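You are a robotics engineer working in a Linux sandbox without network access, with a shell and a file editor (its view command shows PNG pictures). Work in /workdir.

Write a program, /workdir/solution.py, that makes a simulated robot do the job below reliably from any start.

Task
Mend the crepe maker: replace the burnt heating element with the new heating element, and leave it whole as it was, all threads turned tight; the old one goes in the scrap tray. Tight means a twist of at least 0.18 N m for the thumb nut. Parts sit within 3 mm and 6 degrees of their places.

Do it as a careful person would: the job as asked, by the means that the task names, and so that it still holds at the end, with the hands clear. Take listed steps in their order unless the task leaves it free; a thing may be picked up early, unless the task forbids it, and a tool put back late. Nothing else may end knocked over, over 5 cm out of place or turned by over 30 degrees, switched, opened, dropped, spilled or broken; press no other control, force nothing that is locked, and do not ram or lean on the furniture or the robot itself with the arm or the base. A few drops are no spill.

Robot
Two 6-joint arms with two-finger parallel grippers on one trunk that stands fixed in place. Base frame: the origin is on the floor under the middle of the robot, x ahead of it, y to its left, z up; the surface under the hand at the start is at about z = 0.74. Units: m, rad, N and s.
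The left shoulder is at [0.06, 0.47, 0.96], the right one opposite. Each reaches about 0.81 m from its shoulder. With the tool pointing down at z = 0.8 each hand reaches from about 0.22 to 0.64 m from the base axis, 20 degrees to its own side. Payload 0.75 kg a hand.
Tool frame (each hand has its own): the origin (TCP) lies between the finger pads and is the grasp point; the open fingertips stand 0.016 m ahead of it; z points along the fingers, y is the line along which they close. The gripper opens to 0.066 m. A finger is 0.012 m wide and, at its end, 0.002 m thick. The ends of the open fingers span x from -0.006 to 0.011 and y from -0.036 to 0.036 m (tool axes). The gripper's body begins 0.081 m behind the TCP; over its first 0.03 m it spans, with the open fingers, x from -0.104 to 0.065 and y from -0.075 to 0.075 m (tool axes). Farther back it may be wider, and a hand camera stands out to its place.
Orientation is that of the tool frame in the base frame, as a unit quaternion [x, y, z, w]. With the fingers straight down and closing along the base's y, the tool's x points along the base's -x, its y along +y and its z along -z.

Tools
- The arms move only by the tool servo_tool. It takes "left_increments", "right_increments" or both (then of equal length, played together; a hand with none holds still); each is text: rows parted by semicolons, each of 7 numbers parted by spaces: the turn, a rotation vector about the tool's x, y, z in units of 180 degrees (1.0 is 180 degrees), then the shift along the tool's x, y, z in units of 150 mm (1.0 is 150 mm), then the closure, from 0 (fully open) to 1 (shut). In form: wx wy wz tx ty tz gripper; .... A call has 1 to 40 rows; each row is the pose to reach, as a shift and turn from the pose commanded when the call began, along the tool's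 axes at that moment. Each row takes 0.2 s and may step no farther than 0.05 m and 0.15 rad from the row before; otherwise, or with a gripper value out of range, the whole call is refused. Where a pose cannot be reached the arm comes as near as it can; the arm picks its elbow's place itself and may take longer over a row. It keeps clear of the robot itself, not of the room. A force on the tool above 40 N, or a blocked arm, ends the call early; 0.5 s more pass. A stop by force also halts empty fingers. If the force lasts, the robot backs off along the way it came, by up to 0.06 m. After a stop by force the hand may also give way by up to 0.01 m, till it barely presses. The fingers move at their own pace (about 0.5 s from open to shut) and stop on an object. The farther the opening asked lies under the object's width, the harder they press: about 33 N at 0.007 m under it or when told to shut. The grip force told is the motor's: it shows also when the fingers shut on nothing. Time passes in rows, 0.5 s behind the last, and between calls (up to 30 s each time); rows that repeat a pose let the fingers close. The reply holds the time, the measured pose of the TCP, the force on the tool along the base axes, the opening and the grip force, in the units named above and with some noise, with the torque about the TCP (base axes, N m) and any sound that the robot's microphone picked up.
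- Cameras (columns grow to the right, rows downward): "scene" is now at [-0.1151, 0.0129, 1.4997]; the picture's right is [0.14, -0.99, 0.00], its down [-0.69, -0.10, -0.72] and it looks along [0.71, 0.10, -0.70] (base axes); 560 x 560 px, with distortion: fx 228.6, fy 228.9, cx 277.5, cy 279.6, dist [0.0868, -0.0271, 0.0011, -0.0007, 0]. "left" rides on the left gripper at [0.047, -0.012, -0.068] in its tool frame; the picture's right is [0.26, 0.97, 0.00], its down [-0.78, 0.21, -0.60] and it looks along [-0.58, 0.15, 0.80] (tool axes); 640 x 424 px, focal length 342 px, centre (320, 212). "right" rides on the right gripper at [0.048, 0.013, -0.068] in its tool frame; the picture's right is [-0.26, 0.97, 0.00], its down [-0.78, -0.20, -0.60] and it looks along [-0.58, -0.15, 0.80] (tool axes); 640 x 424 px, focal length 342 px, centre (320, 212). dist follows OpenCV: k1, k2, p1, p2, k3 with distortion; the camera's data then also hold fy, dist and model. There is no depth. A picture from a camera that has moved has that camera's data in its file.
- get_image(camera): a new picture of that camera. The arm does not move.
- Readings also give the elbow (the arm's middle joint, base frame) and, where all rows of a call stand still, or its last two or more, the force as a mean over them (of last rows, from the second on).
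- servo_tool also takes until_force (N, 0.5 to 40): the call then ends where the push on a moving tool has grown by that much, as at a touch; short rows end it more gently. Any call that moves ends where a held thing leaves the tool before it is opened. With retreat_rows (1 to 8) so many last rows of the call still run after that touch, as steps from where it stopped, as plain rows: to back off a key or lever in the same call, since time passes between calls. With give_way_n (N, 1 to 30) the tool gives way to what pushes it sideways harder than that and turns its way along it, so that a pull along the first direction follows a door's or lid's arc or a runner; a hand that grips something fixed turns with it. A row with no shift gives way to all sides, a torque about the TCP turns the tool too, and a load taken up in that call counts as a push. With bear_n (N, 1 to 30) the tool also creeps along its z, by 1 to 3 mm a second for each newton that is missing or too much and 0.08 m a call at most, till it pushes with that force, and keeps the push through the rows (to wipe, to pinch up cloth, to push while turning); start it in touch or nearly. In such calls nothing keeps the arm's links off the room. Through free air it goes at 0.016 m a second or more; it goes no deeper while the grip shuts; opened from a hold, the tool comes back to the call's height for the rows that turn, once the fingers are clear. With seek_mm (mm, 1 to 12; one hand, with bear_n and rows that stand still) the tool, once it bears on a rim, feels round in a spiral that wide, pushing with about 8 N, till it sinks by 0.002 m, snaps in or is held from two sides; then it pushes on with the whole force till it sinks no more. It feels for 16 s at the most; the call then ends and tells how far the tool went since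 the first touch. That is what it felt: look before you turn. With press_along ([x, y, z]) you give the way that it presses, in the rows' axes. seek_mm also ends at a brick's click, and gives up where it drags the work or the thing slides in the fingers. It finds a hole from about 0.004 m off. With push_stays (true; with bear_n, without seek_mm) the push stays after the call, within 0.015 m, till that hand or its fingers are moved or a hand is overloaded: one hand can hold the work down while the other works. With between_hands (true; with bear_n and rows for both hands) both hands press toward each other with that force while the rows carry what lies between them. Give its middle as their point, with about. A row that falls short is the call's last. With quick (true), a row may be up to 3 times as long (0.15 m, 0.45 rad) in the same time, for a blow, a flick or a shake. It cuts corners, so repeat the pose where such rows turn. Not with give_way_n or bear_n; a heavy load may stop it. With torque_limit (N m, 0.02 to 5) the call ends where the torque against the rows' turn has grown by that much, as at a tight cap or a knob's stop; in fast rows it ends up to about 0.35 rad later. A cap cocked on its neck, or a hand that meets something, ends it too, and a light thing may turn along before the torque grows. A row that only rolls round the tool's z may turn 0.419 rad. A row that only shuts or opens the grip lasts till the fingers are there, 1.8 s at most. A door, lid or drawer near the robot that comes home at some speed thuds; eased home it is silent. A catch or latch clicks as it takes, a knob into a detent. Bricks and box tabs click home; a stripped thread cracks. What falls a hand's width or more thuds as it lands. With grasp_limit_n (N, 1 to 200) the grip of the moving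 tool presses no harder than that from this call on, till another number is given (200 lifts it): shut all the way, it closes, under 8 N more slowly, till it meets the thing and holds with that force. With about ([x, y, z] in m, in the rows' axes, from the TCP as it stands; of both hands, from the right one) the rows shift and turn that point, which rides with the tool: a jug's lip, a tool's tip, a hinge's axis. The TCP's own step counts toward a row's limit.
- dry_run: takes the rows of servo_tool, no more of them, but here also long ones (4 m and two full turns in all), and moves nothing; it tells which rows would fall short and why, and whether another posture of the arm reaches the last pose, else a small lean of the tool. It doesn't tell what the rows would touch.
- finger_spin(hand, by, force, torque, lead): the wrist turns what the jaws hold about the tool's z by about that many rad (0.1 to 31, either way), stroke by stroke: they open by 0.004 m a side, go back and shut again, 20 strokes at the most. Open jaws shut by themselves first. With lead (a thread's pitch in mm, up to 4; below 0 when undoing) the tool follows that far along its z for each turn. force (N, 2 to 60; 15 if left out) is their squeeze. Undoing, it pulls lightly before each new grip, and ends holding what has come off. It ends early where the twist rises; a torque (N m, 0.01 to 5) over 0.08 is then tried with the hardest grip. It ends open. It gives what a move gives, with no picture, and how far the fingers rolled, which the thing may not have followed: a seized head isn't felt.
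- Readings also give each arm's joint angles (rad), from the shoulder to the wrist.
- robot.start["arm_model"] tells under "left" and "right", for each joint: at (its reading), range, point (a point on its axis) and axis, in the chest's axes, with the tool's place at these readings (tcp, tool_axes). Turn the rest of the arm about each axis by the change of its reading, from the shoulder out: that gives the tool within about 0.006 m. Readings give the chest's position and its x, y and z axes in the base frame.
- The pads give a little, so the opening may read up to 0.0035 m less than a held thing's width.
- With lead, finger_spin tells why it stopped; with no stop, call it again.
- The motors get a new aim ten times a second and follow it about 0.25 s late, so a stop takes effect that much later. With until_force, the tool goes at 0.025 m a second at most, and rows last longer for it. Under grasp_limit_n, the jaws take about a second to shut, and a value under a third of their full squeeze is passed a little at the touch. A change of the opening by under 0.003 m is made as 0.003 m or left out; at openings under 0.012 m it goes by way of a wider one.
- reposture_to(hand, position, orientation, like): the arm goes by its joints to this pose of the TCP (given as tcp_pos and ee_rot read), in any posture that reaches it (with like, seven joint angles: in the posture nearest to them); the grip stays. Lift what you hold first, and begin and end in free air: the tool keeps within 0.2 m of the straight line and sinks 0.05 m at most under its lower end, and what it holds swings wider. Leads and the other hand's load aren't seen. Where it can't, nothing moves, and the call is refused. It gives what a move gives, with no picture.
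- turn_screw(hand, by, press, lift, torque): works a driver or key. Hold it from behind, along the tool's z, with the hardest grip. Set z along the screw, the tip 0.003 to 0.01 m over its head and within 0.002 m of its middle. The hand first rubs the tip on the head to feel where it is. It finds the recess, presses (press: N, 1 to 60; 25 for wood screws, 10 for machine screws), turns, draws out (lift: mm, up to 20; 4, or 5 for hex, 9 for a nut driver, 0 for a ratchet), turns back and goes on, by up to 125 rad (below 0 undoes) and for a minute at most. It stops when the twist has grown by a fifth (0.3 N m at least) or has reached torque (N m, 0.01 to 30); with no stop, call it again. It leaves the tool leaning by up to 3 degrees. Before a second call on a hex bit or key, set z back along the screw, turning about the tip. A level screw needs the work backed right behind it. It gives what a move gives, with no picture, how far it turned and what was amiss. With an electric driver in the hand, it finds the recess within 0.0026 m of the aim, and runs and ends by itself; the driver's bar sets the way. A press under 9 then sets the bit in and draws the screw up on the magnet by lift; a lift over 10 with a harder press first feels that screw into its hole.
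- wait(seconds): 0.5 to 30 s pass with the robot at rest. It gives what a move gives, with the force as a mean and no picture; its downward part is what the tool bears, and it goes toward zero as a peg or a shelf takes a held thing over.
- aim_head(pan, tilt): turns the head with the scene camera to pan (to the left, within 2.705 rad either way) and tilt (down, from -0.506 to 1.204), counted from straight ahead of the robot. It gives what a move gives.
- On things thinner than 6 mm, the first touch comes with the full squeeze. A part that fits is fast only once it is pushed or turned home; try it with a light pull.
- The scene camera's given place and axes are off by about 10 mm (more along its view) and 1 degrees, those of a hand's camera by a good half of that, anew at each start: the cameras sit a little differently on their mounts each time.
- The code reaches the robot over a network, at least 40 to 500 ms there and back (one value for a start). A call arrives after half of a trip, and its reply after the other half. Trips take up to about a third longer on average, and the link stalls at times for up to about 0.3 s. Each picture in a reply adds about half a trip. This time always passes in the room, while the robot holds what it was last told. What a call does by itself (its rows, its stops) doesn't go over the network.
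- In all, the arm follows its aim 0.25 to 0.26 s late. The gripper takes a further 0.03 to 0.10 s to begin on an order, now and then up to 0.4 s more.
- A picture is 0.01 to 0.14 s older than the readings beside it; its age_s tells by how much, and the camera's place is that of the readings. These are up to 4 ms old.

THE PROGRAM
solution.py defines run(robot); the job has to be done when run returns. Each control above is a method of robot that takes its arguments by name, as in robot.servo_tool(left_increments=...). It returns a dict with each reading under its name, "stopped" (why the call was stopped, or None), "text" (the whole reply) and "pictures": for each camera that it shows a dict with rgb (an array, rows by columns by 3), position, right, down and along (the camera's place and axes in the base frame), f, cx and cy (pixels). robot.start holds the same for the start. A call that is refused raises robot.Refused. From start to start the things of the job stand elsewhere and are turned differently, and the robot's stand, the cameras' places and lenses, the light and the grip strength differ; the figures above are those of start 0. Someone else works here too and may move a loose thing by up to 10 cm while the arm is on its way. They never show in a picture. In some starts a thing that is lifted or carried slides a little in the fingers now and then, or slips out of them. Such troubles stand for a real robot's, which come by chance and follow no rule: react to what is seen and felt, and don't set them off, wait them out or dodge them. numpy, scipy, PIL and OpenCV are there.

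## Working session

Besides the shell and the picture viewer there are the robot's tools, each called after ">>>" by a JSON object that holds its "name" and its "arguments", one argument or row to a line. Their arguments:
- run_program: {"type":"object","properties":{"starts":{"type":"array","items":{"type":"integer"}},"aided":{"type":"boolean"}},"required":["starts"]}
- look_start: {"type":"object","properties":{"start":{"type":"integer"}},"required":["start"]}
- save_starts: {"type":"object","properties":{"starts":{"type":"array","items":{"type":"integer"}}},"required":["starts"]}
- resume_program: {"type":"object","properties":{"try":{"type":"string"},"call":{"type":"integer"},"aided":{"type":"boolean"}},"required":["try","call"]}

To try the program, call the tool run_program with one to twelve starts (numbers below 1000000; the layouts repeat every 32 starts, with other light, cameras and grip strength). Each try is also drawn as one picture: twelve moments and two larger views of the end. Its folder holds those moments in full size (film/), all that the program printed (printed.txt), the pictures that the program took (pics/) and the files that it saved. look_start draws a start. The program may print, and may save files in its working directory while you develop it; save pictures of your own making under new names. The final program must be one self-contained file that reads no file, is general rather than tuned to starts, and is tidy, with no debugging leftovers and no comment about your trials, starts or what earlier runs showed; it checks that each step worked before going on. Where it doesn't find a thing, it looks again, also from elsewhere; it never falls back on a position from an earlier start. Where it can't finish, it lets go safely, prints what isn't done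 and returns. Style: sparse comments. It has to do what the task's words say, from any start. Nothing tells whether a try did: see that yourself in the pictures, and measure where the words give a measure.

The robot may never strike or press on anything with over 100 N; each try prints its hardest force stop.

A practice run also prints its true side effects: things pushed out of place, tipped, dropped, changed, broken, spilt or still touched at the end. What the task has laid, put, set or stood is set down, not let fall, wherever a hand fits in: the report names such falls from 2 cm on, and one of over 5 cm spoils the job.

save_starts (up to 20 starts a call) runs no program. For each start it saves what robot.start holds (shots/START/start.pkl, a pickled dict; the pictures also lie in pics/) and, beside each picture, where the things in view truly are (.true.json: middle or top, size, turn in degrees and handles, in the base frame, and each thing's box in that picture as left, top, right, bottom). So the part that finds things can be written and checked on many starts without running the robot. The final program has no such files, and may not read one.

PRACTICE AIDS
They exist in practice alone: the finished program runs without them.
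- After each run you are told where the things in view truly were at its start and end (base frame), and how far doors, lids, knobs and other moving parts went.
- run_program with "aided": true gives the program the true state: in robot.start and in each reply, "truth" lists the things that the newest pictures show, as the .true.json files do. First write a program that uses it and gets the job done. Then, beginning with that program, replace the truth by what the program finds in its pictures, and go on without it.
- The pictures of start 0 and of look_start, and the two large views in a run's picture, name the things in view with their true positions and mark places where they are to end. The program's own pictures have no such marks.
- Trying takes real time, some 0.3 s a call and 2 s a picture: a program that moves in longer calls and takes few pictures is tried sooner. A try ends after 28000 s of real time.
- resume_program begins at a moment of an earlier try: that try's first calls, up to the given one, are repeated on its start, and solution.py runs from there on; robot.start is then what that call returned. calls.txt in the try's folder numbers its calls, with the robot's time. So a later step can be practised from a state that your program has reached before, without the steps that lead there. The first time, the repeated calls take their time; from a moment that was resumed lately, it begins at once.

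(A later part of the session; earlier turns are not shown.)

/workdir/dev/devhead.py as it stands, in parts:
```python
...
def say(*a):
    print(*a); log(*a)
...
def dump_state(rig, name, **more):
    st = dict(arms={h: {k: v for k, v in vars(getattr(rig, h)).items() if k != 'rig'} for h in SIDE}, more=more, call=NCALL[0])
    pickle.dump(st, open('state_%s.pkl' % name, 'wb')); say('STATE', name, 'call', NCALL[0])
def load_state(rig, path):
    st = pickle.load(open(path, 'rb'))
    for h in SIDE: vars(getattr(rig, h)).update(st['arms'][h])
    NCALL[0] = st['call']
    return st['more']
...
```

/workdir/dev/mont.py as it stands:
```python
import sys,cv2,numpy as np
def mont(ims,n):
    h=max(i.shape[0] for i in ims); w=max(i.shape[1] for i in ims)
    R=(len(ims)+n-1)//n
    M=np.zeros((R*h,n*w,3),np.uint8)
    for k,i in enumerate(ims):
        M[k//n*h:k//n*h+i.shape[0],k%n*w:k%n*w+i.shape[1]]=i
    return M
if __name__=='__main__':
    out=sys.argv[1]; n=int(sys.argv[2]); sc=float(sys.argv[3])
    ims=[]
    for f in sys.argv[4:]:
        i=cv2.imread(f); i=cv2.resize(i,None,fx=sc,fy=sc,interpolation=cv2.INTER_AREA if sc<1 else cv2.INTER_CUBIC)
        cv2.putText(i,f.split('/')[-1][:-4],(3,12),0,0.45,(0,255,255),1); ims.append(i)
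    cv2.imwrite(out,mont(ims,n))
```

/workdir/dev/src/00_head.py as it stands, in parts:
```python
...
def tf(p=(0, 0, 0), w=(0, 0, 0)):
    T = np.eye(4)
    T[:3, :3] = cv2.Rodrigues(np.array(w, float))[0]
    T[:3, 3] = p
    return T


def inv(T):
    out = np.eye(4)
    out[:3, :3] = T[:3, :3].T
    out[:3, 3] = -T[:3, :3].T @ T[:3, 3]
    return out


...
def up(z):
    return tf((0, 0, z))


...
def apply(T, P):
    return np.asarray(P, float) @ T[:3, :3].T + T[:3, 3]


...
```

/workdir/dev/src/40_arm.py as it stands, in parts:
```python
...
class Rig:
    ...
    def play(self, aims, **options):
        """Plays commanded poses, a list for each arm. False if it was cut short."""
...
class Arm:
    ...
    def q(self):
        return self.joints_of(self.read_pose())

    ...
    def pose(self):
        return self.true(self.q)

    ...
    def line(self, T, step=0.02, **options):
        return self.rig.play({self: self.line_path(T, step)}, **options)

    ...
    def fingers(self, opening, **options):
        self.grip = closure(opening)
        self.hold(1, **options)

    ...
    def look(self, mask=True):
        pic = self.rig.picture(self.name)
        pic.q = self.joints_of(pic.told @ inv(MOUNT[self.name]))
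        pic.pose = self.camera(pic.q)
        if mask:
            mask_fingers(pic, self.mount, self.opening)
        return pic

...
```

```bash
cd /workdir/dev; cat src/00_head.py src/10_kin.py src/20_vision.py
```

```text
"""Replaces the heating element of a crepe maker with two soft arms, guided by the hand cameras."""
import cv2
import numpy as np
from scipy.optimize import least_squares
from scipy.spatial.transform import Rotation

MM = 1e-3
DEG = np.pi / 180
TABLE = 0.74
SIDE = {'left': 1.0, 'right': -1.0}
X, Y, Z = np.eye(3)


# ---------------------------------------------------------------- poses

def tf(p=(0, 0, 0), w=(0, 0, 0)):
    T = np.eye(4)
    T[:3, :3] = cv2.Rodrigues(np.array(w, float))[0]
    T[:3, 3] = p
    return T


def inv(T):
    out = np.eye(4)
    out[:3, :3] = T[:3, :3].T
    out[:3, 3] = -T[:3, :3].T @ T[:3, 3]
    return out


def rx(a):
    return tf(w=(a, 0, 0))


def ry(a):
    return tf(w=(0, a, 0))


def rz(a):
    return tf(w=(0, 0, a))


def up(z):
    return tf((0, 0, z))


def rotvec(T):
    return Rotation.from_matrix(T[:3, :3]).as_rotvec()


def twist(T):
    return np.r_[T[:3, 3], rotvec(T)]


def apply(T, P):
    return np.asarray(P, float) @ T[:3, :3].T + T[:3, 3]


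def norm(v):
    return np.linalg.norm(v, axis=-1)


def unit(v):
    return v / (norm(v)[..., None] + 1e-12)


def wrap(a):
    return (a + np.pi) % (2 * np.pi) - np.pi


def yaw_of(T):
    return np.arctan2(T[1, 0] - T[0, 1], T[0, 0] + T[1, 1])


def tilt_of(T):
    return np.arccos(np.clip(abs(T[2, 2]), 0, 1))


def flat(x, y, z, yaw):
    return tf((x, y, z), (0, 0, yaw))


def blend(A, B, t):
    return tf((B - A)[:3, 3] * t) @ A @ tf(w=rotvec(inv(A) @ B) * t)


# ---------------------------------------------------------------- arm geometry

LOW = np.array([-3.0, -1.75, 0.2, -3.0, 0.12, -3.0])
HIGH = np.array([3.0, 1.2, 3.05, 3.0, 2.17, 3.0])
UPPER, FORE, HAND = np.array([0.05955, 0, 0.3]), 0.3, 0.1998


def shoulder(side):
    return np.array([0.06, 0.47 * side, 0.96])


def links(side, q):
    A = [tf(shoulder(side), (0, 0, -side * q[0]))]
    A.append(A[-1] @ ry(q[1]))
    A.append(A[-1] @ tf(UPPER, (0, q[2], 0)))
    A.append(A[-1] @ tf((0, 0, FORE), (0, 0, -side * q[3])))
    A.append(A[-1] @ ry(q[4]))
    A.append(A[-1] @ tf((0, 0, HAND), (0, 0, -side * q[5])))
    return A


def forward(side, q):
    return links(side, q)[-1]


def jacobian(side, q):
    A = links(side, q)
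    axes = np.array([T[:3, 1] if i in (1, 2, 4) else -side * T[:3, 2] for i, T in enumerate(A)])
    return np.c_[np.cross(axes, [(A[-1] - T)[:3, 3] for T in A]), axes].T


def inverse(side, T):
    """Joints for a tool pose, elbow up; NaN where the wrist is out of reach."""
    w = T[:3, 3] - HAND * T[:3, 2] - shoulder(side)
    upper, crook = norm(UPPER), np.arctan2(UPPER[0], UPPER[2])
    cosine = (w @ w - upper ** 2 - FORE ** 2) / (2 * upper * FORE)
    if abs(cosine) > 1:
        return np.full(6, np.nan)
    bend, waist = np.arccos(cosine), np.arctan2(w[1], w[0])
    lift = np.arctan2(norm(w[:2]), w[2]) - np.arctan2(FORE * np.sin(bend), upper + FORE * cosine) - crook
    R = inv(rz(waist) @ ry(lift + bend + crook)) @ T
    return np.array([-side * waist, lift, bend + crook, -side * np.arctan2(R[1, 2], R[0, 2]),
                     np.arccos(np.clip(R[2, 2], -1, 1)), -side * np.arctan2(R[2, 1], -R[2, 0])])


def down(p, yaw=0.0, pitch=0.0):
    """Fingers down. At yaw 0 they close along y and the camera looks along +x; pitch tips them that way."""
    return tf(p) @ rz(yaw) @ ry(np.pi - pitch)


# ---------------------------------------------------------------- fitting outlines to pictures

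class Shape:
    """Outline samples and hiding solids of a rigid thing. Built in mm, kept in m."""

    def __init__(self, step=1.5):
        self.step, self.rows, self.solids = step, [], []
        self.weight = 1.0

    def curve(self, P, T, length, r=0.0, side=0, faces=None, own=-1):
        row = np.zeros((len(P), 18))
        row[:, :3], row[:, 3:6] = P * MM, T
        row[:, 6:11] = r * MM, side, own, length / len(P) * MM, self.weight
        if faces is not None:
            row[:, 11:17] = np.ravel(faces)
        row[:, 17] = len(self.rows)
        self.rows.append(row)
        self.data = np.vstack(self.rows)

    def line(self, a, b, **kw):
        a, b = np.array(a, float), np.array(b, float)
        n = max(2, int(norm(b - a) / self.step + 0.37))
        self.curve(a + np.outer((np.arange(n) + 0.5) / n, b - a), unit(b - a), norm(b - a), **kw)

    def circle(self, x, y, z, radius, span=(0, 2 * np.pi), **kw):
        length = radius * (span[1] - span[0])
        n = max(10, int(length / self.step + 0.37))
        a = span[0] + (np.arange(n) + 0.5) / n * (span[1] - span[0])
        c, s = np.cos(a), np.sin(a)
        self.curve(np.c_[x + radius * c, y + radius * s, z + 0 * a], np.c_[-s, c, 0 * a], length, **kw)

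    def box(self, lo, hi, r=0.0, foot=True):
        lo, hi = np.minimum(lo, hi).astype(float), np.maximum(lo, hi).astype(float)
        self.solids.append(('box', (lo + 0.3 + 0.3 * r) * MM, (hi - 0.3 - 0.3 * r) * MM))
        for k, i, j in ((0, 1, 2), (1, 2, 0), (2, 0, 1)):
            for si, sj in ((-1, -1), (-1, 1), (1, -1), (1, 1)):
                if not foot and ((i == 2 and si < 0) or (j == 2 and sj < 0)):
                    continue
                a = lo + r
                a[i], a[j] = (hi[i] - r if si > 0 else a[i]), (hi[j] - r if sj > 0 else a[j])
                b = a.copy()
                b[k] = hi[k] - r
                if r == 0:
                    self.line(a, b)
                    continue
                for side in (-1, 1):
                    self.line(a, b, r=r, side=side, faces=(si * np.eye(3)[i], sj * np.eye(3)[j]),
                              own=len(self.solids) - 1)

    def drum(self, x, y, r, z0, z1, foot=True, top=True):
        self.solids.append(('drum', np.array([x, y, z0 + 0.2]) * MM, np.array([r - 0.3, 0, z1 - 0.2]) * MM))
        for z in [z0] * foot + [z1] * top:
            self.circle(x, y, z, r)
        for side in (-1, 1):
            self.line((x, y, z0), (x, y, z1), r=r, side=side, own=len(self.solids) - 1)

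    def hides(self, P, eye, own=-1):
        hidden = np.zeros(len(P), bool)
        D = eye - P
        D[np.abs(D) < 1e-9] = 1e-9
        for k, (kind, a, b) in enumerate(self.solids):
            t0, t1 = (a - P) / D, (b - P) / D
            near, far = np.minimum(t0, t1), np.maximum(t0, t1)
            if kind == 'box':
                near, far = near.max(1), far.min(1)
            else:
                o, d = P[:, :2] - a[:2], D[:, :2]
                dd = (d * d).sum(1)
                mid = -(o * d).sum(1) / dd
                half2 = mid ** 2 - ((o * o).sum(1) - b[0] ** 2) / dd
                half = np.where(half2 > 0, np.sqrt(np.abs(half2)), -1.0)
                near, far = np.maximum(near[:, 2], mid - half), np.minimum(far[:, 2], mid + half)
            hidden |= (far > np.maximum(near, 0)) & (near < 1) & (own != k)
        return hidden

    def points(self, eye, rows=slice(None)):
        d = self.data[rows]
        P, T, r = d[:, :3], d[:, 3:6], d[:, 6]
        across = eye - P
        across -= T * (across * T).sum(1)[:, None]
        sine = np.clip(r / (norm(across) + 1e-9), 0, 1)[:, None]
        across = unit(across)
        n = d[:, 7:8] * np.cross(T, across) * np.sqrt(1 - sine ** 2) + across * sine
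        facing = ((n * d[:, 11:14]).sum(1) >= 0) & ((n * d[:, 14:17]).sum(1) >= 0)
        return P + r[:, None] * n, facing


class Picture:
    """A camera picture with its lens, edge maps and a mask of the pixels that may be used."""

    def __init__(self, raw):
        self.rgb = np.ascontiguousarray(raw['rgb'])
        self.K = np.array([[raw['f'], 0, raw['cx']], [0, raw.get('fy', raw['f']), raw['cy']], [0, 0, 1.0]])
        if 'dist' in raw:
            self.rgb = cv2.undistort(self.rgb, self.K, np.array(raw['dist'], float))
        self.h, self.w = self.rgb.shape[:2]
        self.told = np.eye(4)
        self.told[:3, :3] = Rotation.from_matrix(np.c_[raw['right'], raw['down'], raw['along']]).as_matrix()
        self.told[:3, 3] = raw['position']
        self.pose = self.told
        level = np.percentile(self.rgb[..., 1], 80) + 10.0
        self.soft = cv2.GaussianBlur(np.sqrt((self.rgb.astype(np.float32) + 4) / level), (0, 0), 0.8)
        self.free = np.ones((self.h, self.w), np.uint8)
        self.maps = {}

    def project(self, P):
        return P[..., :2] / np.maximum(P[..., 2:], 1e-3) * self.K.diagonal()[:2] + self.K[:2, 2] - 0.5

    def ray(self, uv):
        uv = np.asarray(uv, float)
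        return np.concatenate([(uv + 0.5 - self.K[:2, 2]) / self.K.diagonal()[:2], np.ones_like(uv[..., :1])], -1)

    def on_level(self, uv, z):
        d = self.ray(uv) @ self.pose[:3, :3].T
        return self.pose[:3, 3] + d * ((z - self.pose[2, 3]) / np.minimum(d[..., 2:], -1e-3))

    def pixel(self, P):
        return self.project(apply(inv(self.pose), P))

    def usable(self, uv, margin=3):
        u, v = np.round(uv[..., 0]).astype(int), np.round(uv[..., 1]).astype(int)
        inside = (u >= margin) & (u < self.w - margin) & (v >= margin) & (v < self.h - margin)
        return inside & (self.free[np.clip(v, 0, self.h - 1), np.clip(u, 0, self.w - 1)] > 0)

    def sample(self, uv, image=None):
        uv = uv.astype(np.float32)
        return cv2.remap(self.soft if image is None else image, uv[..., 0], uv[..., 1], cv2.INTER_LINEAR,
                         borderMode=cv2.BORDER_REPLICATE)

    def edge_maps(self, blur):
        """Nearness to an edge, for each of twelve directions."""
        if blur not in self.maps:
            soft = cv2.GaussianBlur(self.soft, (0, 0), 0.6)
            gx, gy = cv2.Sobel(soft, -1, 1, 0, scale=0.125), cv2.Sobel(soft, -1, 0, 1, scale=0.125)
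            xx, yy, xy = (cv2.GaussianBlur(g.sum(2), (0, 0), 1) for g in (gx * gx, gy * gy, gx * gy))
            angle = 0.5 * np.arctan2(2 * xy, xx - yy)
            size = np.sqrt(np.hypot(xx - yy, 2 * xy))
            size = size ** 2 / (size ** 2 + 0.035 ** 2) * self.free
            grow = cv2.getStructuringElement(cv2.MORPH_ELLIPSE, (blur | 1, blur | 1))
            maps = []
            for k in range(12):
                m = (size * np.cos(angle - k * np.pi / 12) ** 24).astype(np.float32)
                m = cv2.GaussianBlur(cv2.dilate(m, grow), (0, 0), max(0.5, blur / 2.5))
                maps.append(np.pad((m - 0.6 * cv2.blur(m, (41, 41))) * self.free, 1))
            self.maps[blur] = np.array(maps)
        return self.maps[blur]

    def support(self, uv, normal, blur):
        k = np.round(np.arctan2(normal[..., 1], normal[..., 0]) * 12 / np.pi).astype(int) % 12
        u = np.clip(uv[..., 0] + 1.5, 0, self.w + 1).astype(int)
        v = np.clip(uv[..., 1] + 1.5, 0, self.h + 1).astype(int)
        return self.edge_maps(blur)[k, v, u]

    def edges_near(self, uv, normal, reach):
        """Offsets along the normals, and strengths, of the edges that cross them."""
        pitch = 0.5 if reach < 5 else 1.0
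        s = np.arange(-reach - 1.5, reach + 1.6, pitch)
        line = uv[:, None] + s[None, :, None] * normal[:, None]
        along = normal[:, None, ::-1] * (1, -1)
        profile = sum(self.sample(line + t * along) for t in (-1.5, 0, 1.5)) / 3
        g = norm(profile[:, 2:] - profile[:, :-2]) / (2 * pitch)
        a, b, c = g[:, :-2], g[:, 1:-1], g[:, 2:]
        peak = (b > a) & (b >= c) & (b > 0.012) & self.usable(line[:, 2:-2], 1)
        offset = s[2:-2] + pitch * np.clip(0.5 * (a - c) / np.minimum(a - 2 * b + c, -1e-9), -0.5, 0.5)
        return offset, np.where(peak, b ** 2 / (b ** 2 + 0.03 ** 2) * np.sqrt(b / (g.max(1)[:, None] + 1e-9)), 0)


def outline(pic, shape, T, others=(), spacing=3.0, masked=True):
    """The visible samples of a shape at pose T in the camera: rows, points, pixels, normals, weights."""
    eye = inv(T)[:3, 3]
    P, ok = shape.points(eye)
    C = apply(T, P)
    uv = pic.project(C)
    run = pic.project(C + shape.data[:, 9:10] * (shape.data[:, 3:6] @ T[:3, :3].T)) - uv
    length = np.minimum(norm(run), spacing)
    ok &= (C[:, 2] > 0.02) & (np.diff(np.floor(np.cumsum(length) / spacing + 1e-6), prepend=0) > 0)
    ok &= pic.usable(uv, 3) if masked else (np.abs(uv - pic.K[:2, 2]) < pic.K[:2, 2] + 60).all(1)
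    rows = np.flatnonzero(ok)
    rows = rows[~shape.hides(P[rows], eye, shape.data[rows, 8])]
    for other, place in others:
        back = inv(place)
        rows = rows[~other.hides(apply(back, C[rows]), back[:3, 3])]
    return rows, P[rows], uv[rows], unit(run[rows])[:, ::-1] * (1, -1), shape.data[rows, 10]


class Fit:
    """A pose in a camera, how sure it is, and how much of the outline the picture bears out."""

    def __init__(self, T, info, share=0.0, count=0.0):
        self.T, self.info, self.share, self.count = T, info, share, count


def refine(pic, shape, T, spread, others=(), reaches=(8, 5, 3, 2), prior=None):
    """Pulls the outline onto the picture's edges. spread: doubt of the prior along and about the shape's axes."""
    prior = T if prior is None else prior
    stiff = np.diag(1 / np.square(spread)) if np.ndim(spread) == 1 else spread
    fit = Fit(T, np.zeros((6, 6)))
    for reach in reaches:
        rows, P, uv, normal, weight = outline(pic, shape, T, others)
        if len(rows) < 6:
            return Fit(T, np.zeros((6, 6)))
        offset, strength = pic.edges_near(uv, normal, reach)
        for scale in (reach / 1.5, reach / 2.2, reach / 3, reach / 3):
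            C = apply(T, P)
            miss = offset - ((pic.project(C) - uv) * normal).sum(1)[:, None]
            vote = strength / (1 + (miss / scale) ** 2) ** 2
            best = vote.argmax(1)[:, None]
            miss, vote = np.take_along_axis(miss, best, 1)[:, 0], np.take_along_axis(vote, best, 1)[:, 0]
            slope = np.c_[normal, -(normal * C[:, :2]).sum(1) / C[:, 2]] * (pic.K[0, 0] / C[:, 2:]) @ T[:3, :3]
            J = np.c_[slope, np.cross(P, slope)]
            w = vote * weight / (1.0 + scale ** 2)
            info = J.T @ (J * w[:, None])
            step = np.linalg.solve(info + stiff, J.T @ (w * miss) - stiff @ twist(inv(prior) @ T))
            T = T @ tf(step[:3], step[3:])
        good = ((strength > 0.2) & (np.abs(miss[:, None] + offset - np.take_along_axis(offset, best, 1)) < 1.3)).any(1)
        fit = Fit(T, info, float(good @ weight / weight.sum()), float(good @ weight))
    return fit


def swing(pic, shape, T, others=(), reach=48, rolls=(0,), zooms=(1,), keep=3):
    """Poses that fit best when the camera is swung by up to reach pixels."""
    blur = 5 if reach > 20 else 3
    steps = np.arange(-reach, reach + 1, blur - 1.0)
    shifts = np.stack(np.meshgrid(steps, steps), -1).reshape(-1, 2)
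    rows, P, uv, normal, weight = outline(pic, shape, T, others, spacing=6.0, masked=False)
    if len(rows) < 6:
        return [T]
    C = apply(T, P)
    middle = unit(unit(C).mean(0))
    turns = Rotation.from_rotvec(np.c_[-shifts[:, 1], shifts[:, 0], 0 * shifts[:, 0]] / pic.K[0, 0]).as_matrix()
    found = []
    for roll in rolls:
        for zoom in zooms:
            move = tf(middle * (zoom - 1) * norm(C).mean(), middle * roll)
            score = pic.support(pic.project(apply(move, C) @ turns.transpose(0, 2, 1)), normal, blur) @ weight
            grid = score.reshape(len(steps), -1).astype(np.float32)
            for k in np.flatnonzero(grid == cv2.dilate(grid, np.ones((3, 3)))):
                found.append((score[k], k, move))
    found.sort(key=lambda f: -f[0])
    return [tf(w=Rotation.from_matrix(turns[k]).as_rotvec()) @ move @ T for _, k, move in found[:keep]]
```

```bash
cd /workdir/dev; cat src/30_shapes.py src/40_arm.py devhead.py ecommon.py exp.sh
```

```text
# ---------------------------------------------------------------- the things, in mm

MOUNT = {'left': tf((0.0476, -0.0126, -0.068), (-0.5435, -0.4183, 1.2643)),
         'right': tf((0.0476, 0.0126, -0.068), (-0.4479, -0.5818, 1.759))}


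def finger_corners(opening, back):
    """The four corners of a finger's cross-section, back mm behind its tip."""
    y, z = opening / 2 / MM, 16 - back
    return np.array([(x, y + thick, z) for thick in (0.099 * back, 2.08 + 0.432 * back)
                     for x in (7.73 + 0.203 * back, -2.06 - 0.359 * back)])


def fingers_shape(opening):
    s = Shape(1.0)
    for mirror in ((1, 1, 1), (1, -1, 1)):
        tip, near, mid, far = (finger_corners(opening, back) * mirror for back in (0, 1, 26, 40))
        s.line(tip[0], tip[1])
        s.line(near[1], far[1])
        s.line(near[2], mid[2])
    return s


def mask_fingers(pic, mount, opening):
    for mirror in ((1, 1, 1), (1, -1, 1)):
        base = np.array([(x, opening / 2 / MM + y, z) for x in (-25, 30) for y in (4, 32) for z in (-22, -55)])
        for P in (np.vstack([finger_corners(opening, back) for back in (0, 62)]), base):
            uv = pic.project(apply(inv(mount), P * mirror * MM))
            hull = cv2.convexHull(np.clip(uv, -5000, 5000).astype(np.int32))
            cv2.fillConvexPoly(pic.free, hull, 0)
            cv2.polylines(pic.free, [hull], True, 0, 7)


STUD_X = 130


def add_housing(s):
    s.box((-147.1, -117, 0), (147.1, 117, 61), r=2.2, foot=False)
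    for x in (-STUD_X, STUD_X):
        s.drum(x, 0, 12, 61, 103.5, top=False)


def add_plate(s):
    s.drum(0, 0, 109.4, 105.7, 114.8)
    s.drum(0, 0, 107.7, 72.5, 105.7, top=False)
    for g in (-1, 1):
        s.box((100 * g, -17.9, 103.5), (165 * g, 17.9, 109))
        s.box((157.3 * g, -27.7, 93.7), (176.8 * g, 27.7, 114.1), r=3.7)


def add_nut(s, x=0.0, z=0.0):
    s.drum(x, 0, 13.75, z + 6.3, z + 18.1)
    s.drum(x, 0, 7.6, z, z + 6.3, top=False)
    s.circle(x, 0, z + 18.1, 3.05)


def maker_shape(nuts=(-1, 1)):
    s = Shape()
    add_housing(s)
    add_plate(s)
    for g in nuts:
        add_nut(s, g * STUD_X, 109)
    return s


# ---------------------------------------------------------------- the robot

class Trouble(Exception):
    pass


FRICTION = np.array([5, 9, 7, 4, 3, 6]) * 1e-3
OPEN = 0.066


def closure(opening):
    return float(np.clip(1 - opening / OPEN, 0, 1))


class Rig:
    def __init__(self, robot):
        self.robot, self.now = robot, robot.start
        self.left, self.right = Arm(self, 'left'), Arm(self, 'right')

    def call(self, tool, **arguments):
        self.now = getattr(self.robot, tool)(**arguments)
        return self.now

    def picture(self, camera):
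        return Picture(self.robot.get_image(camera=camera)['pictures'][camera])

    def play(self, aims, **options):
        """Plays commanded poses, a list for each arm. False if it was cut short."""
        count = max(len(path) for path in aims.values())
        aims = {arm: list(path) + [path[-1]] * (count - len(path)) for arm, path in aims.items()}
        for k in range(0, count, 40):
            rows = {arm.name + '_increments': arm.rows(path[k:k + 40]) for arm, path in aims.items()}
            reply = self.call('servo_tool', **rows, **options)
            cut = bool(reply['stopped']) or 'out of reach' in reply['text']
            for arm, path in aims.items():
                arm.aim = path[k:k + 40][-1]
                if cut or {'bear_n', 'give_way_n'} & set(options):
                    arm.resync()
            if cut:
                return False
        return True


class Arm:
    """One arm. Poses are true ones: what the joints read, corrected by what the camera has shown."""

    def __init__(self, rig, name):
        self.rig, self.name, self.side = rig, name, SIDE[name]
        self.aim = self.read_pose()
        self.grip = closure(self.opening)
        self.mount = MOUNT[name]
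        self.error = np.zeros(12)
        self.doubt = np.diag(np.square([0.02, 0.012, 0.018, 0.05, 0.04, 0.05] + [0.7 * MM] * 3 + [0.2 * DEG] * 3
                                       + [1.0] * 6))
        self.anchor = self.anchor_pose = None

    def read(self, what):
        return self.rig.now[self.name + '_' + what]

    def read_pose(self):
        return tf(self.read('tcp_pos'), Rotation.from_quat(self.read('ee_rot')).as_rotvec())

    @property
    def opening(self):
        return self.read('opening')

    def joints_of(self, T):
        q = inverse(self.side, T)
        read = np.delete(self.read('joint angles'), 2)
        return q if np.abs(q - read).max() < 0.1 else read

    @property
    def q(self):
        return self.joints_of(self.read_pose())

    def true(self, q):
        return forward(self.side, q + self.error[:6])

    @property
    def pose(self):
        return self.true(self.q)

    def solve(self, T):
        return inverse(self.side, T) - self.error[:6]

    def reaches(self, T, margin=0.0):
        q = self.solve(T)
        return bool(np.all(q > LOW + margin) and np.all(q < HIGH - margin))

    def resync(self):
        self.aim = self.read_pose()

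    def rows(self, path):
        back = inv(self.aim)
        return '; '.join(' '.join('%.6f' % v for v in (*rotvec(back @ T) / np.pi, *(back @ T)[:3, 3] / 0.15, self.grip))
                         for T in path)

    def aims(self, joints):
        """Commands that lead each joint by its friction, so that the tool follows the path."""
        q, lead, out = self.q, self.joints_of(self.aim) - self.q, []
        for target in joints:
            lead = np.where(np.abs(target - q) > 3e-4, np.sign(target - q) * FRICTION, lead)
            q = target
            out.append(forward(self.side, q + lead))
        return out

    def swing_path(self, T):
        a, b = self.q, self.solve(T)
        if not self.reaches(T):
            raise Trouble('a pose is out of reach of the %s arm' % self.name)
        for n in range(1, 200):
            joints = [a + (b - a) * k / n for k in range(n + 1)]
            poses = [forward(self.side, q) for q in joints]
            steps = np.array([twist(inv(A) @ B) for A, B in zip(poses, poses[1:])])
            if norm(steps[:, :3]).max() < 0.03 and norm(steps[:, 3:]).max() < 0.115:
                return self.aims(joints[1:])

    def line_path(self, T, step=0.02):
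        A = self.pose
        move = twist(inv(A) @ T)
        n = int(max(norm(move[:3]) / step, norm(move[3:]) / 0.1)) + 1
        joints = [self.solve(blend(A, T, k / n)) for k in range(1, n + 1)]
        if np.isnan(joints).any():
            raise Trouble('a path is out of reach of the %s arm' % self.name)
        return self.aims(joints)

    def swing(self, T, **options):
        return self.rig.play({self: self.swing_path(T)}, **options)

    def line(self, T, step=0.02, **options):
        return self.rig.play({self: self.line_path(T, step)}, **options)

    def hold(self, rows=2, **options):
        return self.rig.play({self: [self.aim] * rows}, **options)

    def fingers(self, opening, **options):
        self.grip = closure(opening)
        self.hold(1, **options)

    def settle(self, T, tolerance=1.0 * MM, tries=4):
        for _ in range(tries):
            miss = twist(inv(self.pose) @ T)
            if norm(miss[:3]) < tolerance and norm(miss[3:]) < 0.02:
                return True
            need = self.solve(T) - self.q
            aim = self.joints_of(self.aim)
            lead = aim - self.q
            turned = (np.sign(lead) != np.sign(need)) & (np.abs(need) > 2e-3)
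            self.rig.play({self: [forward(self.side, aim + need + turned * np.sign(need) * 1.5 * FRICTION)]})
        return False

    # the camera

    def camera(self, q):
        return self.true(q) @ tf(self.error[6:9], self.error[9:]) @ self.mount

    def look(self, mask=True):
        pic = self.rig.picture(self.name)
        pic.q = self.joints_of(pic.told @ inv(MOUNT[self.name]))
        pic.pose = self.camera(pic.q)
        if mask:
            mask_fingers(pic, self.mount, self.opening)
        return pic

    def view(self, target, distance, yaw, pitch=0.0, row=0.25):
        """The tool pose that shows a point above the middle of the picture."""
        T = down((0, 0, 0), yaw, pitch)
        return tf(np.asarray(target) - apply(T @ self.mount, unit(np.array([0, -row, 1])) * distance)) @ T

    def find_mount(self):
        """Finds where the camera sits, from the fingers' outline at two openings."""
        prior, spread = inv(MOUNT[self.name]), np.array([4 * MM] * 3 + [0.4 * DEG] * 3)
        stiff = np.diag(spread ** -2)
        for opening in (OPEN, 0.036):
            self.fingers(opening)
            pic, shape = self.look(mask=False), fingers_shape(self.opening)
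            starts = swing(pic, shape, prior, zooms=(0.88, 0.94, 1, 1.06, 1.12), keep=8) if opening == OPEN else [prior]
            fit = max((refine(pic, shape, T, stiff, reaches=(12, 8, 5, 3, 2), prior=prior) for T in starts),
                      key=lambda f: f.count)
            if fit.share < 0.8:
                self.fingers(OPEN)
                return False
            prior, stiff = fit.T, stiff + fit.info
        self.mount = inv(prior)
        self.fingers(OPEN)
        return True

    def learn(self, pic, fit, name, place):
        """Kalman update of the joint offsets from a view of a thing that stands level at a known height."""
        P = self.doubt
        if self.anchor != name:
            self.anchor, self.anchor_pose = name, place
            P[12:], P[:, 12:] = 0, 0
            P[12:, 12:] = np.diag(np.square([0.05, 0.05, 1.0 * MM, 0.15 * DEG, 0.15 * DEG, 0.3]))
        P[:6, :6] += np.eye(6) * 0.7e-3 ** 2
        error, anchor = self.error.copy(), self.anchor_pose

        def residual(x):
            self.error = error + x[:12]
            return twist(inv(fit.T) @ inv(self.camera(pic.q)) @ anchor @ tf(x[12:15], x[15:]))

        R = 4 * np.linalg.inv(fit.info + np.eye(6)) + np.diag(np.square([0.4 * MM] * 3 + [0.1 * DEG] * 3))
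        x = np.zeros(18)
        for _ in range(2):
            r = residual(x)
            H = np.array([(residual(x + 1e-5 * e) - r) / 1e-5 for e in np.eye(18)]).T
            K = P @ H.T @ np.linalg.inv(H @ P @ H.T + R)
            x = K @ (H @ x - r)
        self.error, self.anchor_pose = error + x[:12], anchor @ tf(x[12:15], x[15:])
        self.doubt = P - K @ H @ P
        pic.pose = self.camera(pic.q)


# ---------------------------------------------------------------- development only
import pickle, os, time
np.set_printoptions(precision=4, suppress=True, linewidth=200)
LOGF = open('log.txt', 'a'); LOG = []; NPIC = [0]
def log(*a):
    print(*a, file=LOGF, flush=True)
def say(*a):
    print(*a); log(*a)
def extra(r):
    return ' | '.join(l for l in r['text'].split('\n') if not l.startswith(('left_', 'right_', 'chest', 'head', 'clock')) and 'joints allow' not in l)
def mmdeg(T):
    return np.round(twist(T) * [1e3, 1e3, 1e3, 1 / DEG, 1 / DEG, 1 / DEG], 1)
NCALL = [0]
def _call(self, tool, **kw):
    r = getattr(self.robot, tool)(**kw); NCALL[0] += 1
    if 'left_tcp_pos' in r: self.now = r
    hs = [h for h in SIDE if h + '_increments' in kw or kw.get('hand') == h] or (list(SIDE) if tool == 'wait' else [])
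    opts = {k: (v if 'incr' not in k else v.count(';') + 1) for k, v in kw.items()}
    s = '#%d %.1f %s %s' % (NCALL[0], r.get('clock', 0), tool[:6], ' '.join('%s=%s' % (k.replace('_increments', ''), v) for k, v in opts.items()))
    for h in hs:
        a = getattr(self, h)
        s += ' %s%s F%s T%s op %.1f/%.0f' % (h[0].upper(), np.round(a.pose[:3, 3] * 1e3, 1), r[h + '_force'], r[h + '_wrist_torque'], r[h + '_opening'] * 1e3, r[h + '_grip_force'])
    log(s, r['stopped'] or '', extra(r))
    return r
Rig.call = _call
def _picture(self, camera):
    r = self.robot.get_image(camera=camera); NCALL[0] += 1
    NPIC[0] += 1
    arm = getattr(self, camera, None)
    pickle.dump(dict(pic=r['pictures'][camera], cam=camera, last={k: v for k, v in self.now.items() if k != 'pictures'}, truth=r.get('truth'), call=NCALL[0],
                     mount=arm and arm.mount, error=arm and arm.error), open('v%03d.pkl' % NPIC[0], 'wb'))
    self.truth = r.get('truth')
    log('#%d pic %d %s' % (NCALL[0], NPIC[0], camera))
    return Picture(r['pictures'][camera])
Rig.picture = _picture
def dump_state(rig, name, **more):
    st = dict(arms={h: {k: v for k, v in vars(getattr(rig, h)).items() if k != 'rig'} for h in SIDE}, more=more, call=NCALL[0])
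    pickle.dump(st, open('state_%s.pkl' % name, 'wb')); say('STATE', name, 'call', NCALL[0])
def load_state(rig, path):
    st = pickle.load(open(path, 'rb'))
    for h in SIDE: vars(getattr(rig, h)).update(st['arms'][h])
    NCALL[0] = st['call']
    return st['more']
def truth(rig, name, t=None):
    return [flat(*x['centre'][:2], x['foot_top_z'][0], x['yaw'] * DEG) for x in (t or rig.truth) if x['name'] == name]

def see(arm, shape, M, name=None, wide=False):
    pic = arm.look(); T0 = inv(pic.pose) @ M
    sg = np.array([15 * MM] * 3 + [4 * DEG] * 3)
    starts = swing(pic, shape, T0, reach=60, rolls=(-.06, 0, .06), zooms=(.96, 1, 1.04)) if wide else swing(pic, shape, T0, reach=16, keep=2)
    f = max([refine(pic, shape, T, sg, reaches=(12, 8, 5, 3, 2), prior=T0) for T in starts], key=lambda f: f.count)
    if name and f.share > .6: arm.learn(pic, f, name, M)
    say('see %.2f %d' % (f.share, f.count), mmdeg(inv(M) @ pic.pose @ f.T))
    return pic.pose @ f.T

def setup(rig):
    L, R = rig.left, rig.right
    M = truth(rig, 'crepe maker housing', rig.robot.start['truth'])[0]
    rig.play({L: L.swing_path(down((0.36, 0.42, 0.97), 0.)), R: R.swing_path(down((0.36, -0.3, 0.95), 0.))})
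    say(L.find_mount(), R.find_mount())
    S = maker_shape()
    for k, (p, d, yaw) in enumerate((((0, 0, .1), .3, -.6), ((0, 0, .1), .26, -1.6), ((-.1, 0, .1), .2, 0.4))):
        L.swing(L.view(apply(M, p), d, yaw))
        M1 = see(L, S, M, 'm', wide=True); M = L.anchor_pose
    return M
#!/bin/bash
# usage: exp.sh file  -> builds solution.py from the library, dev helpers and an experiment
cd /workdir/dev; cat src/[0-8]*.py devhead.py "$1" > ../solution.py; python3 -m py_compile ../solution.py
```

```bash
cd /workdir; cat dev/e.py | sed -n 21,60p; ls runs/008_start0 runs/008_start0/film; cat dev/vm.py dev/lib.py; python3 dev/vm.py 008_start0 3 0.8 8 9 10 11 12 13
```

```text
def run(robot):
    rig = Rig(robot); L = rig.left
    M = setup(rig); S = maker_shape()
    dump_state(rig, 'a', M=M)
    nut = lambda M, z: apply(M, (-0.13, 0, z))
    yaw = yaw_of(M) + np.pi / 2
    L.fingers(0.046)
    L.swing(down(nut(M, 0.16), yaw)); M = see(L, S, M, 'm')
    G = down(nut(M, 0.1165 + 0.016), yaw)
    L.line(G, 0.01); say(mmdeg(inv(G) @ L.pose), L.settle(G), mmdeg(inv(G) @ L.pose))
    M = see(L, S, M, 'm')
    G = down(nut(M, 0.1165 + 0.016), yaw); say(L.settle(G), mmdeg(inv(G) @ L.pose))
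    dump_state(rig, 'b', M=M)
    for by in (-3.14, -6.28, -12, -20):
        r = rig.call('finger_spin', hand='left', by=by, force=25, lead=-1.0)
        say(by, r['clock'], r['left_opening'], mmdeg(inv(G) @ L.pose), extra(r), r['stopped'])
        L.look(); say([t['centre'] + [t['yaw']] for t in rig.truth if 'nut' in t['name'] or 'hous' in t['name']])
runs/008_start0:
calls.txt
film
film.png
log.txt
pics
printed.txt
solution.py
state_a.pkl
state_b.pkl
v001.pkl
v002.pkl
v003.pkl
v004.pkl
v005.pkl
v006.pkl
v007.pkl
v008.pkl
v009.pkl
v010.pkl
v011.pkl
v012.pkl
v013.pkl

runs/008_start0/film:
00_0s.png
01_5s.png
02_12s.png
03_12s.png
04_20s.png
05_25s.png
06_88s.png
07_164s.png
08_232s.png
09_232s.png
10_306s.png
11_306s.png
import sys,pickle,cv2,numpy as np
sys.path.insert(0,'/workdir/dev'); from mont import mont
run=sys.argv[1]; n=int(sys.argv[2]); sc=float(sys.argv[3]); ims=[]
for k in sys.argv[4:]:
    d=pickle.load(open(f'/workdir/runs/{run}/v{int(k):03d}.pkl','rb'))
    im=(255*(d['pic']['rgb'][...,::-1]/255.)**0.7).astype(np.uint8)
    im=cv2.resize(im,None,fx=sc,fy=sc,interpolation=cv2.INTER_AREA if sc<1 else cv2.INTER_CUBIC)
    cv2.putText(im,k,(3,14),0,0.5,(0,255,255),1); ims.append(im)
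cv2.imwrite('/workdir/pics/a.png',mont(ims,n))
import glob, pickle, json, sys, os, time
sys.path.insert(0,'/workdir/dev')
from mont import mont
for _f in sorted(glob.glob('/workdir/dev/src/*.py')): exec(compile(open(_f).read(),_f,'exec'))
np.set_printoptions(precision=4, suppress=True, linewidth=200)
def load(run,k): return pickle.load(open(f'/workdir/runs/{run}/v{k:03d}.pkl','rb'))
def draw(pic,items,sc=1.5,label='',crop=None):
    im=(255*(pic.rgb[...,::-1]/255.)**0.7).astype(np.uint8)
    im=cv2.resize(im,None,fx=sc,fy=sc,interpolation=cv2.INTER_CUBIC)
    for it in items:
        shape,T,col=it[:3]
        uv=outline(pic,shape,T,it[3] if len(it)>3 else ())[2]
        for u in uv: cv2.circle(im,tuple(np.round(((u+.5)*sc-.5)*16).astype(int)),10,col,-1,cv2.LINE_AA,4)
    if crop is not None: im=im[int(crop[1]*sc):int(crop[3]*sc),int(crop[0]*sc):int(crop[2]*sc)].copy()
    cv2.putText(im,label,(3,14),0,0.5,(0,255,255),1)
    return im
def tool_of(d,h): return tf(d['last'][h+'_tcp_pos'],Rotation.from_quat(d['last'][h+'_ee_rot']).as_rotvec())
```

View /workdir/start0/pics/000_scene.png

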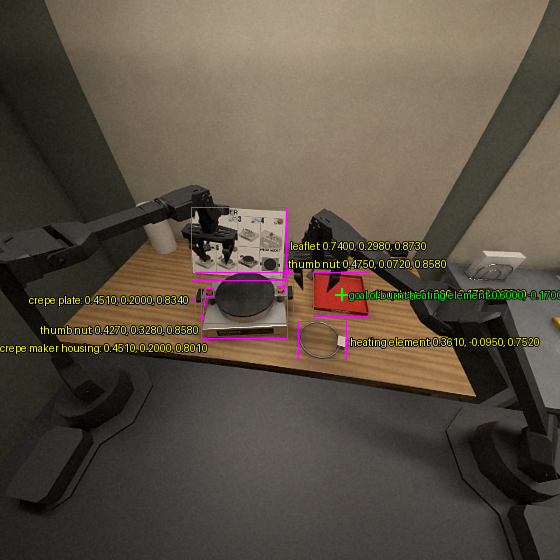

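View /workdir/pics/a.png

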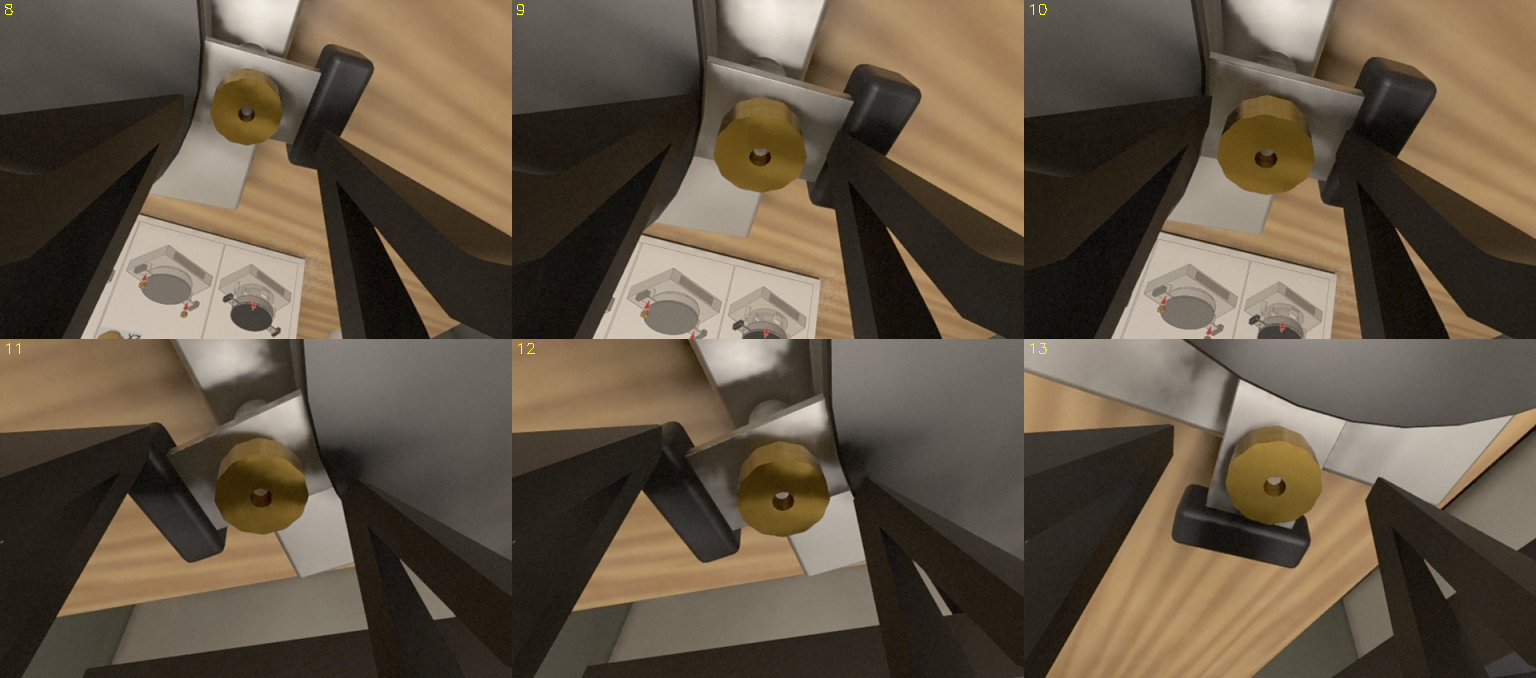

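View /workdir/runs/008_start0/film.png

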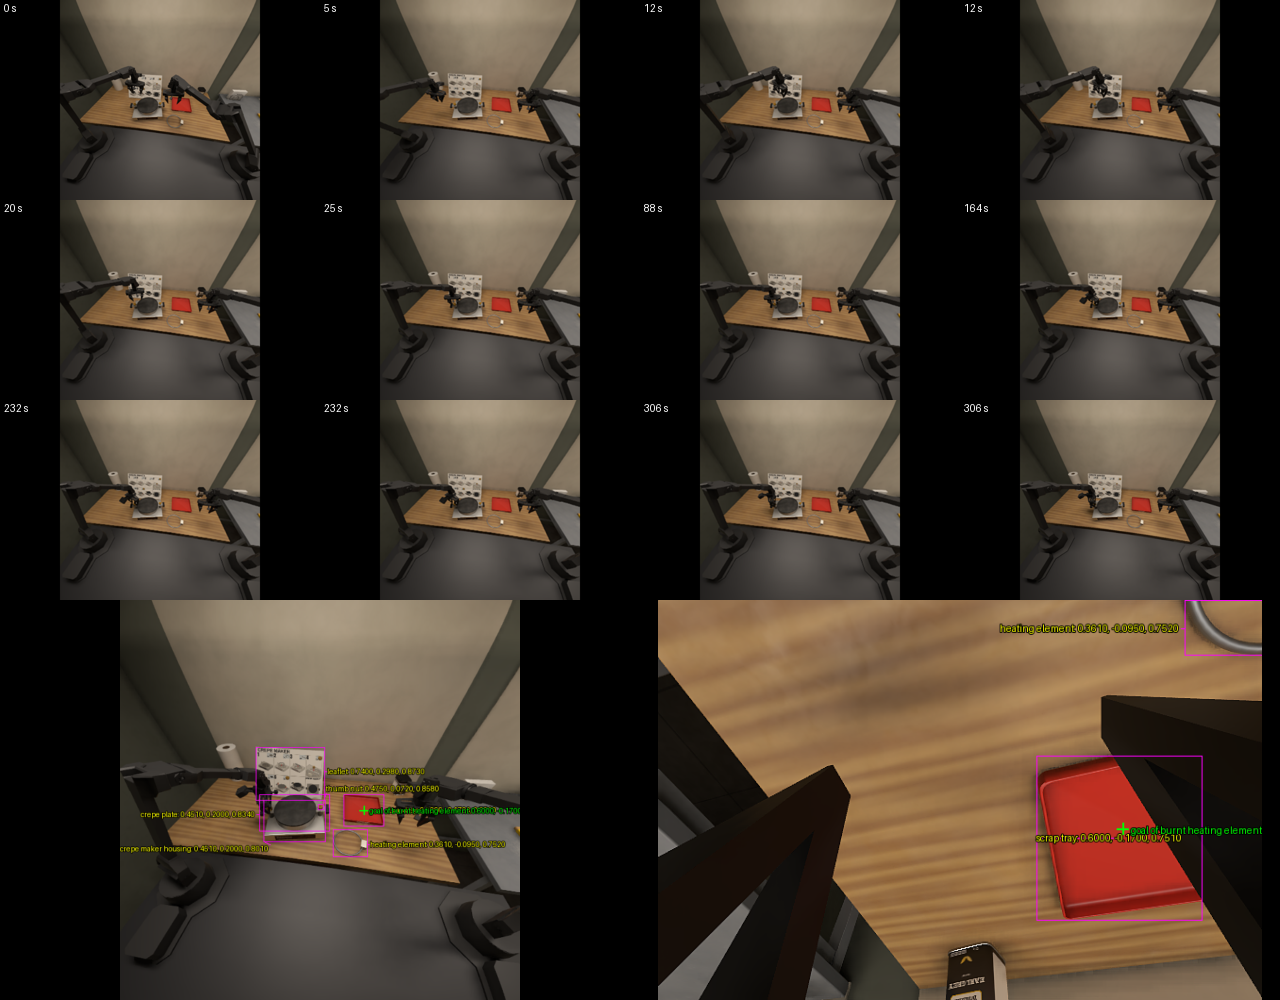

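```bash
cd /workdir/dev; cat ecommon.py > e.py; cat >> e.py <<'EOF'
def roll(arm, angle, dz=0.0, **opt):
    n = int(abs(angle) / 0.41) + 1
    return arm.rig.play({arm: [arm.aim @ tf((0, 0, -dz * k / n), (0, 0, angle * k / n)) for k in range(1, n + 1)]}, **opt)
def nuts(rig):
    return [t['centre'] + [t['yaw']] for t in rig.truth if 'nut' in t['name'] or 'hous' in t['name']]
def run(robot):
    rig = Rig(robot); L = rig.left
    M = load_state(rig, '/workdir/runs/008_start0/state_b.pkl')['M']
    t0 = time.time()
    L.line(up(0.004) @ L.pose); L.fingers(0.04)
    say('q', L.q)
    roll(L, -(-2.7 - L.q[5]) * L.side); say('q', L.q)
    for k in range(16):
        L.fingers(0); o = L.opening
        roll(L, -5.4); z0 = L.pose[2, 3]; a = L.aim
        rig.play({L: [up(0.012) @ a] * 2}); rise = L.pose[2, 3] - z0
        L.look(); say(k, round(o * 1e3, 1), round(rise * 1e3, 1), np.round(apply(inv(M), L.pose[:3, 3]) * 1e3, 1), nuts(rig)[:2], round(time.time() - t0))
        if rise > 0.005: break
        rig.play({L: [a]}); L.fingers(0.036); roll(L, 5.4, 0.001)
    dump_state(rig, 'c', M=M)
    L.line(up(0.03) @ L.pose); L.look(); say(nuts(rig))
EOF
./exp.sh e.py
```

```text
(no output)
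```

>>> {"name": "resume_program", "arguments": {
  "try": "008_start0",
  "call": 27,
  "aided": true
}}

```text
start 0: the program ran to its end; ended at 71 s after 30 calls; force stops 0; side effects: none; picture: runs/009_start0/film.png
truly, at the start (base frame, m): crepe maker housing middle [0.451, 0.2, 0.801], turned -79.0 degrees; heating element middle [0.361, -0.095, 0.752], turned -8.0 degrees; crepe plate middle [0.451, 0.2, 0.834], turned -79.0 degrees; thumb nut middle [0.427, 0.328, 0.858], turned -79.0 degrees; thumb nut middle [0.475, 0.072, 0.858], turned -79.0 degrees; maker scrap top [0.6, -0.17, 0.744], turned -90.0 degrees; leaflet middle [0.74, 0.298, 0.873], turned -88.0 degrees; scrap tray middle [0.6, -0.17, 0.751], turned -90.0 degrees
truly, at the end (base frame, m): crepe maker housing middle [0.446, 0.203, 0.801], turned -78.0 degrees; heating element middle [0.361, -0.095, 0.752], turned -8.0 degrees; crepe plate middle [0.446, 0.203, 0.834], turned -78.0 degrees; thumb nut middle [0.418, 0.33, 0.86], turned 117.0 degrees; thumb nut middle [0.474, 0.076, 0.858], turned -77.0 degrees; maker scrap top [0.6, -0.17, 0.744], turned -90.0 degrees; leaflet middle [0.74, 0.298, 0.873], turned -88.0 degrees; scrap tray middle [0.6, -0.17, 0.751], turned -90.0 degrees
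q [0.3531 0.2916 1.8252 0.0176 1.0711 0.6131]
q [ 0.3506  0.2907  1.8138  0.0167  1.0766 -2.693 ]
0 26.5 0.8 [-128.7   -1.2  139.6] [[0.45, 0.201, 0.801, -79.0], [0.425, 0.328, 0.859, -128.0]] 57
1 26.2 0.8 [-126.7   -2.3  141.3] [[0.448, 0.201, 0.801, -78.0], [0.422, 0.329, 0.86, 177.0]] 128
2 24.8 1.5 [-124.2   -3.1  142.5] [[0.447, 0.202, 0.801, -78.0], [0.419, 0.33, 0.86, -52.0]] 213
3 0.0 5.1 [-134.4    2.8  148.9] [[0.446, 0.203, 0.801, -78.0], [0.418, 0.33, 0.86, 117.0]] 304
STATE c call 55
[[0.446, 0.203, 0.801, -78.0], [0.418, 0.33, 0.86, 117.0], [0.474, 0.076, 0.858, -77.0]]
```

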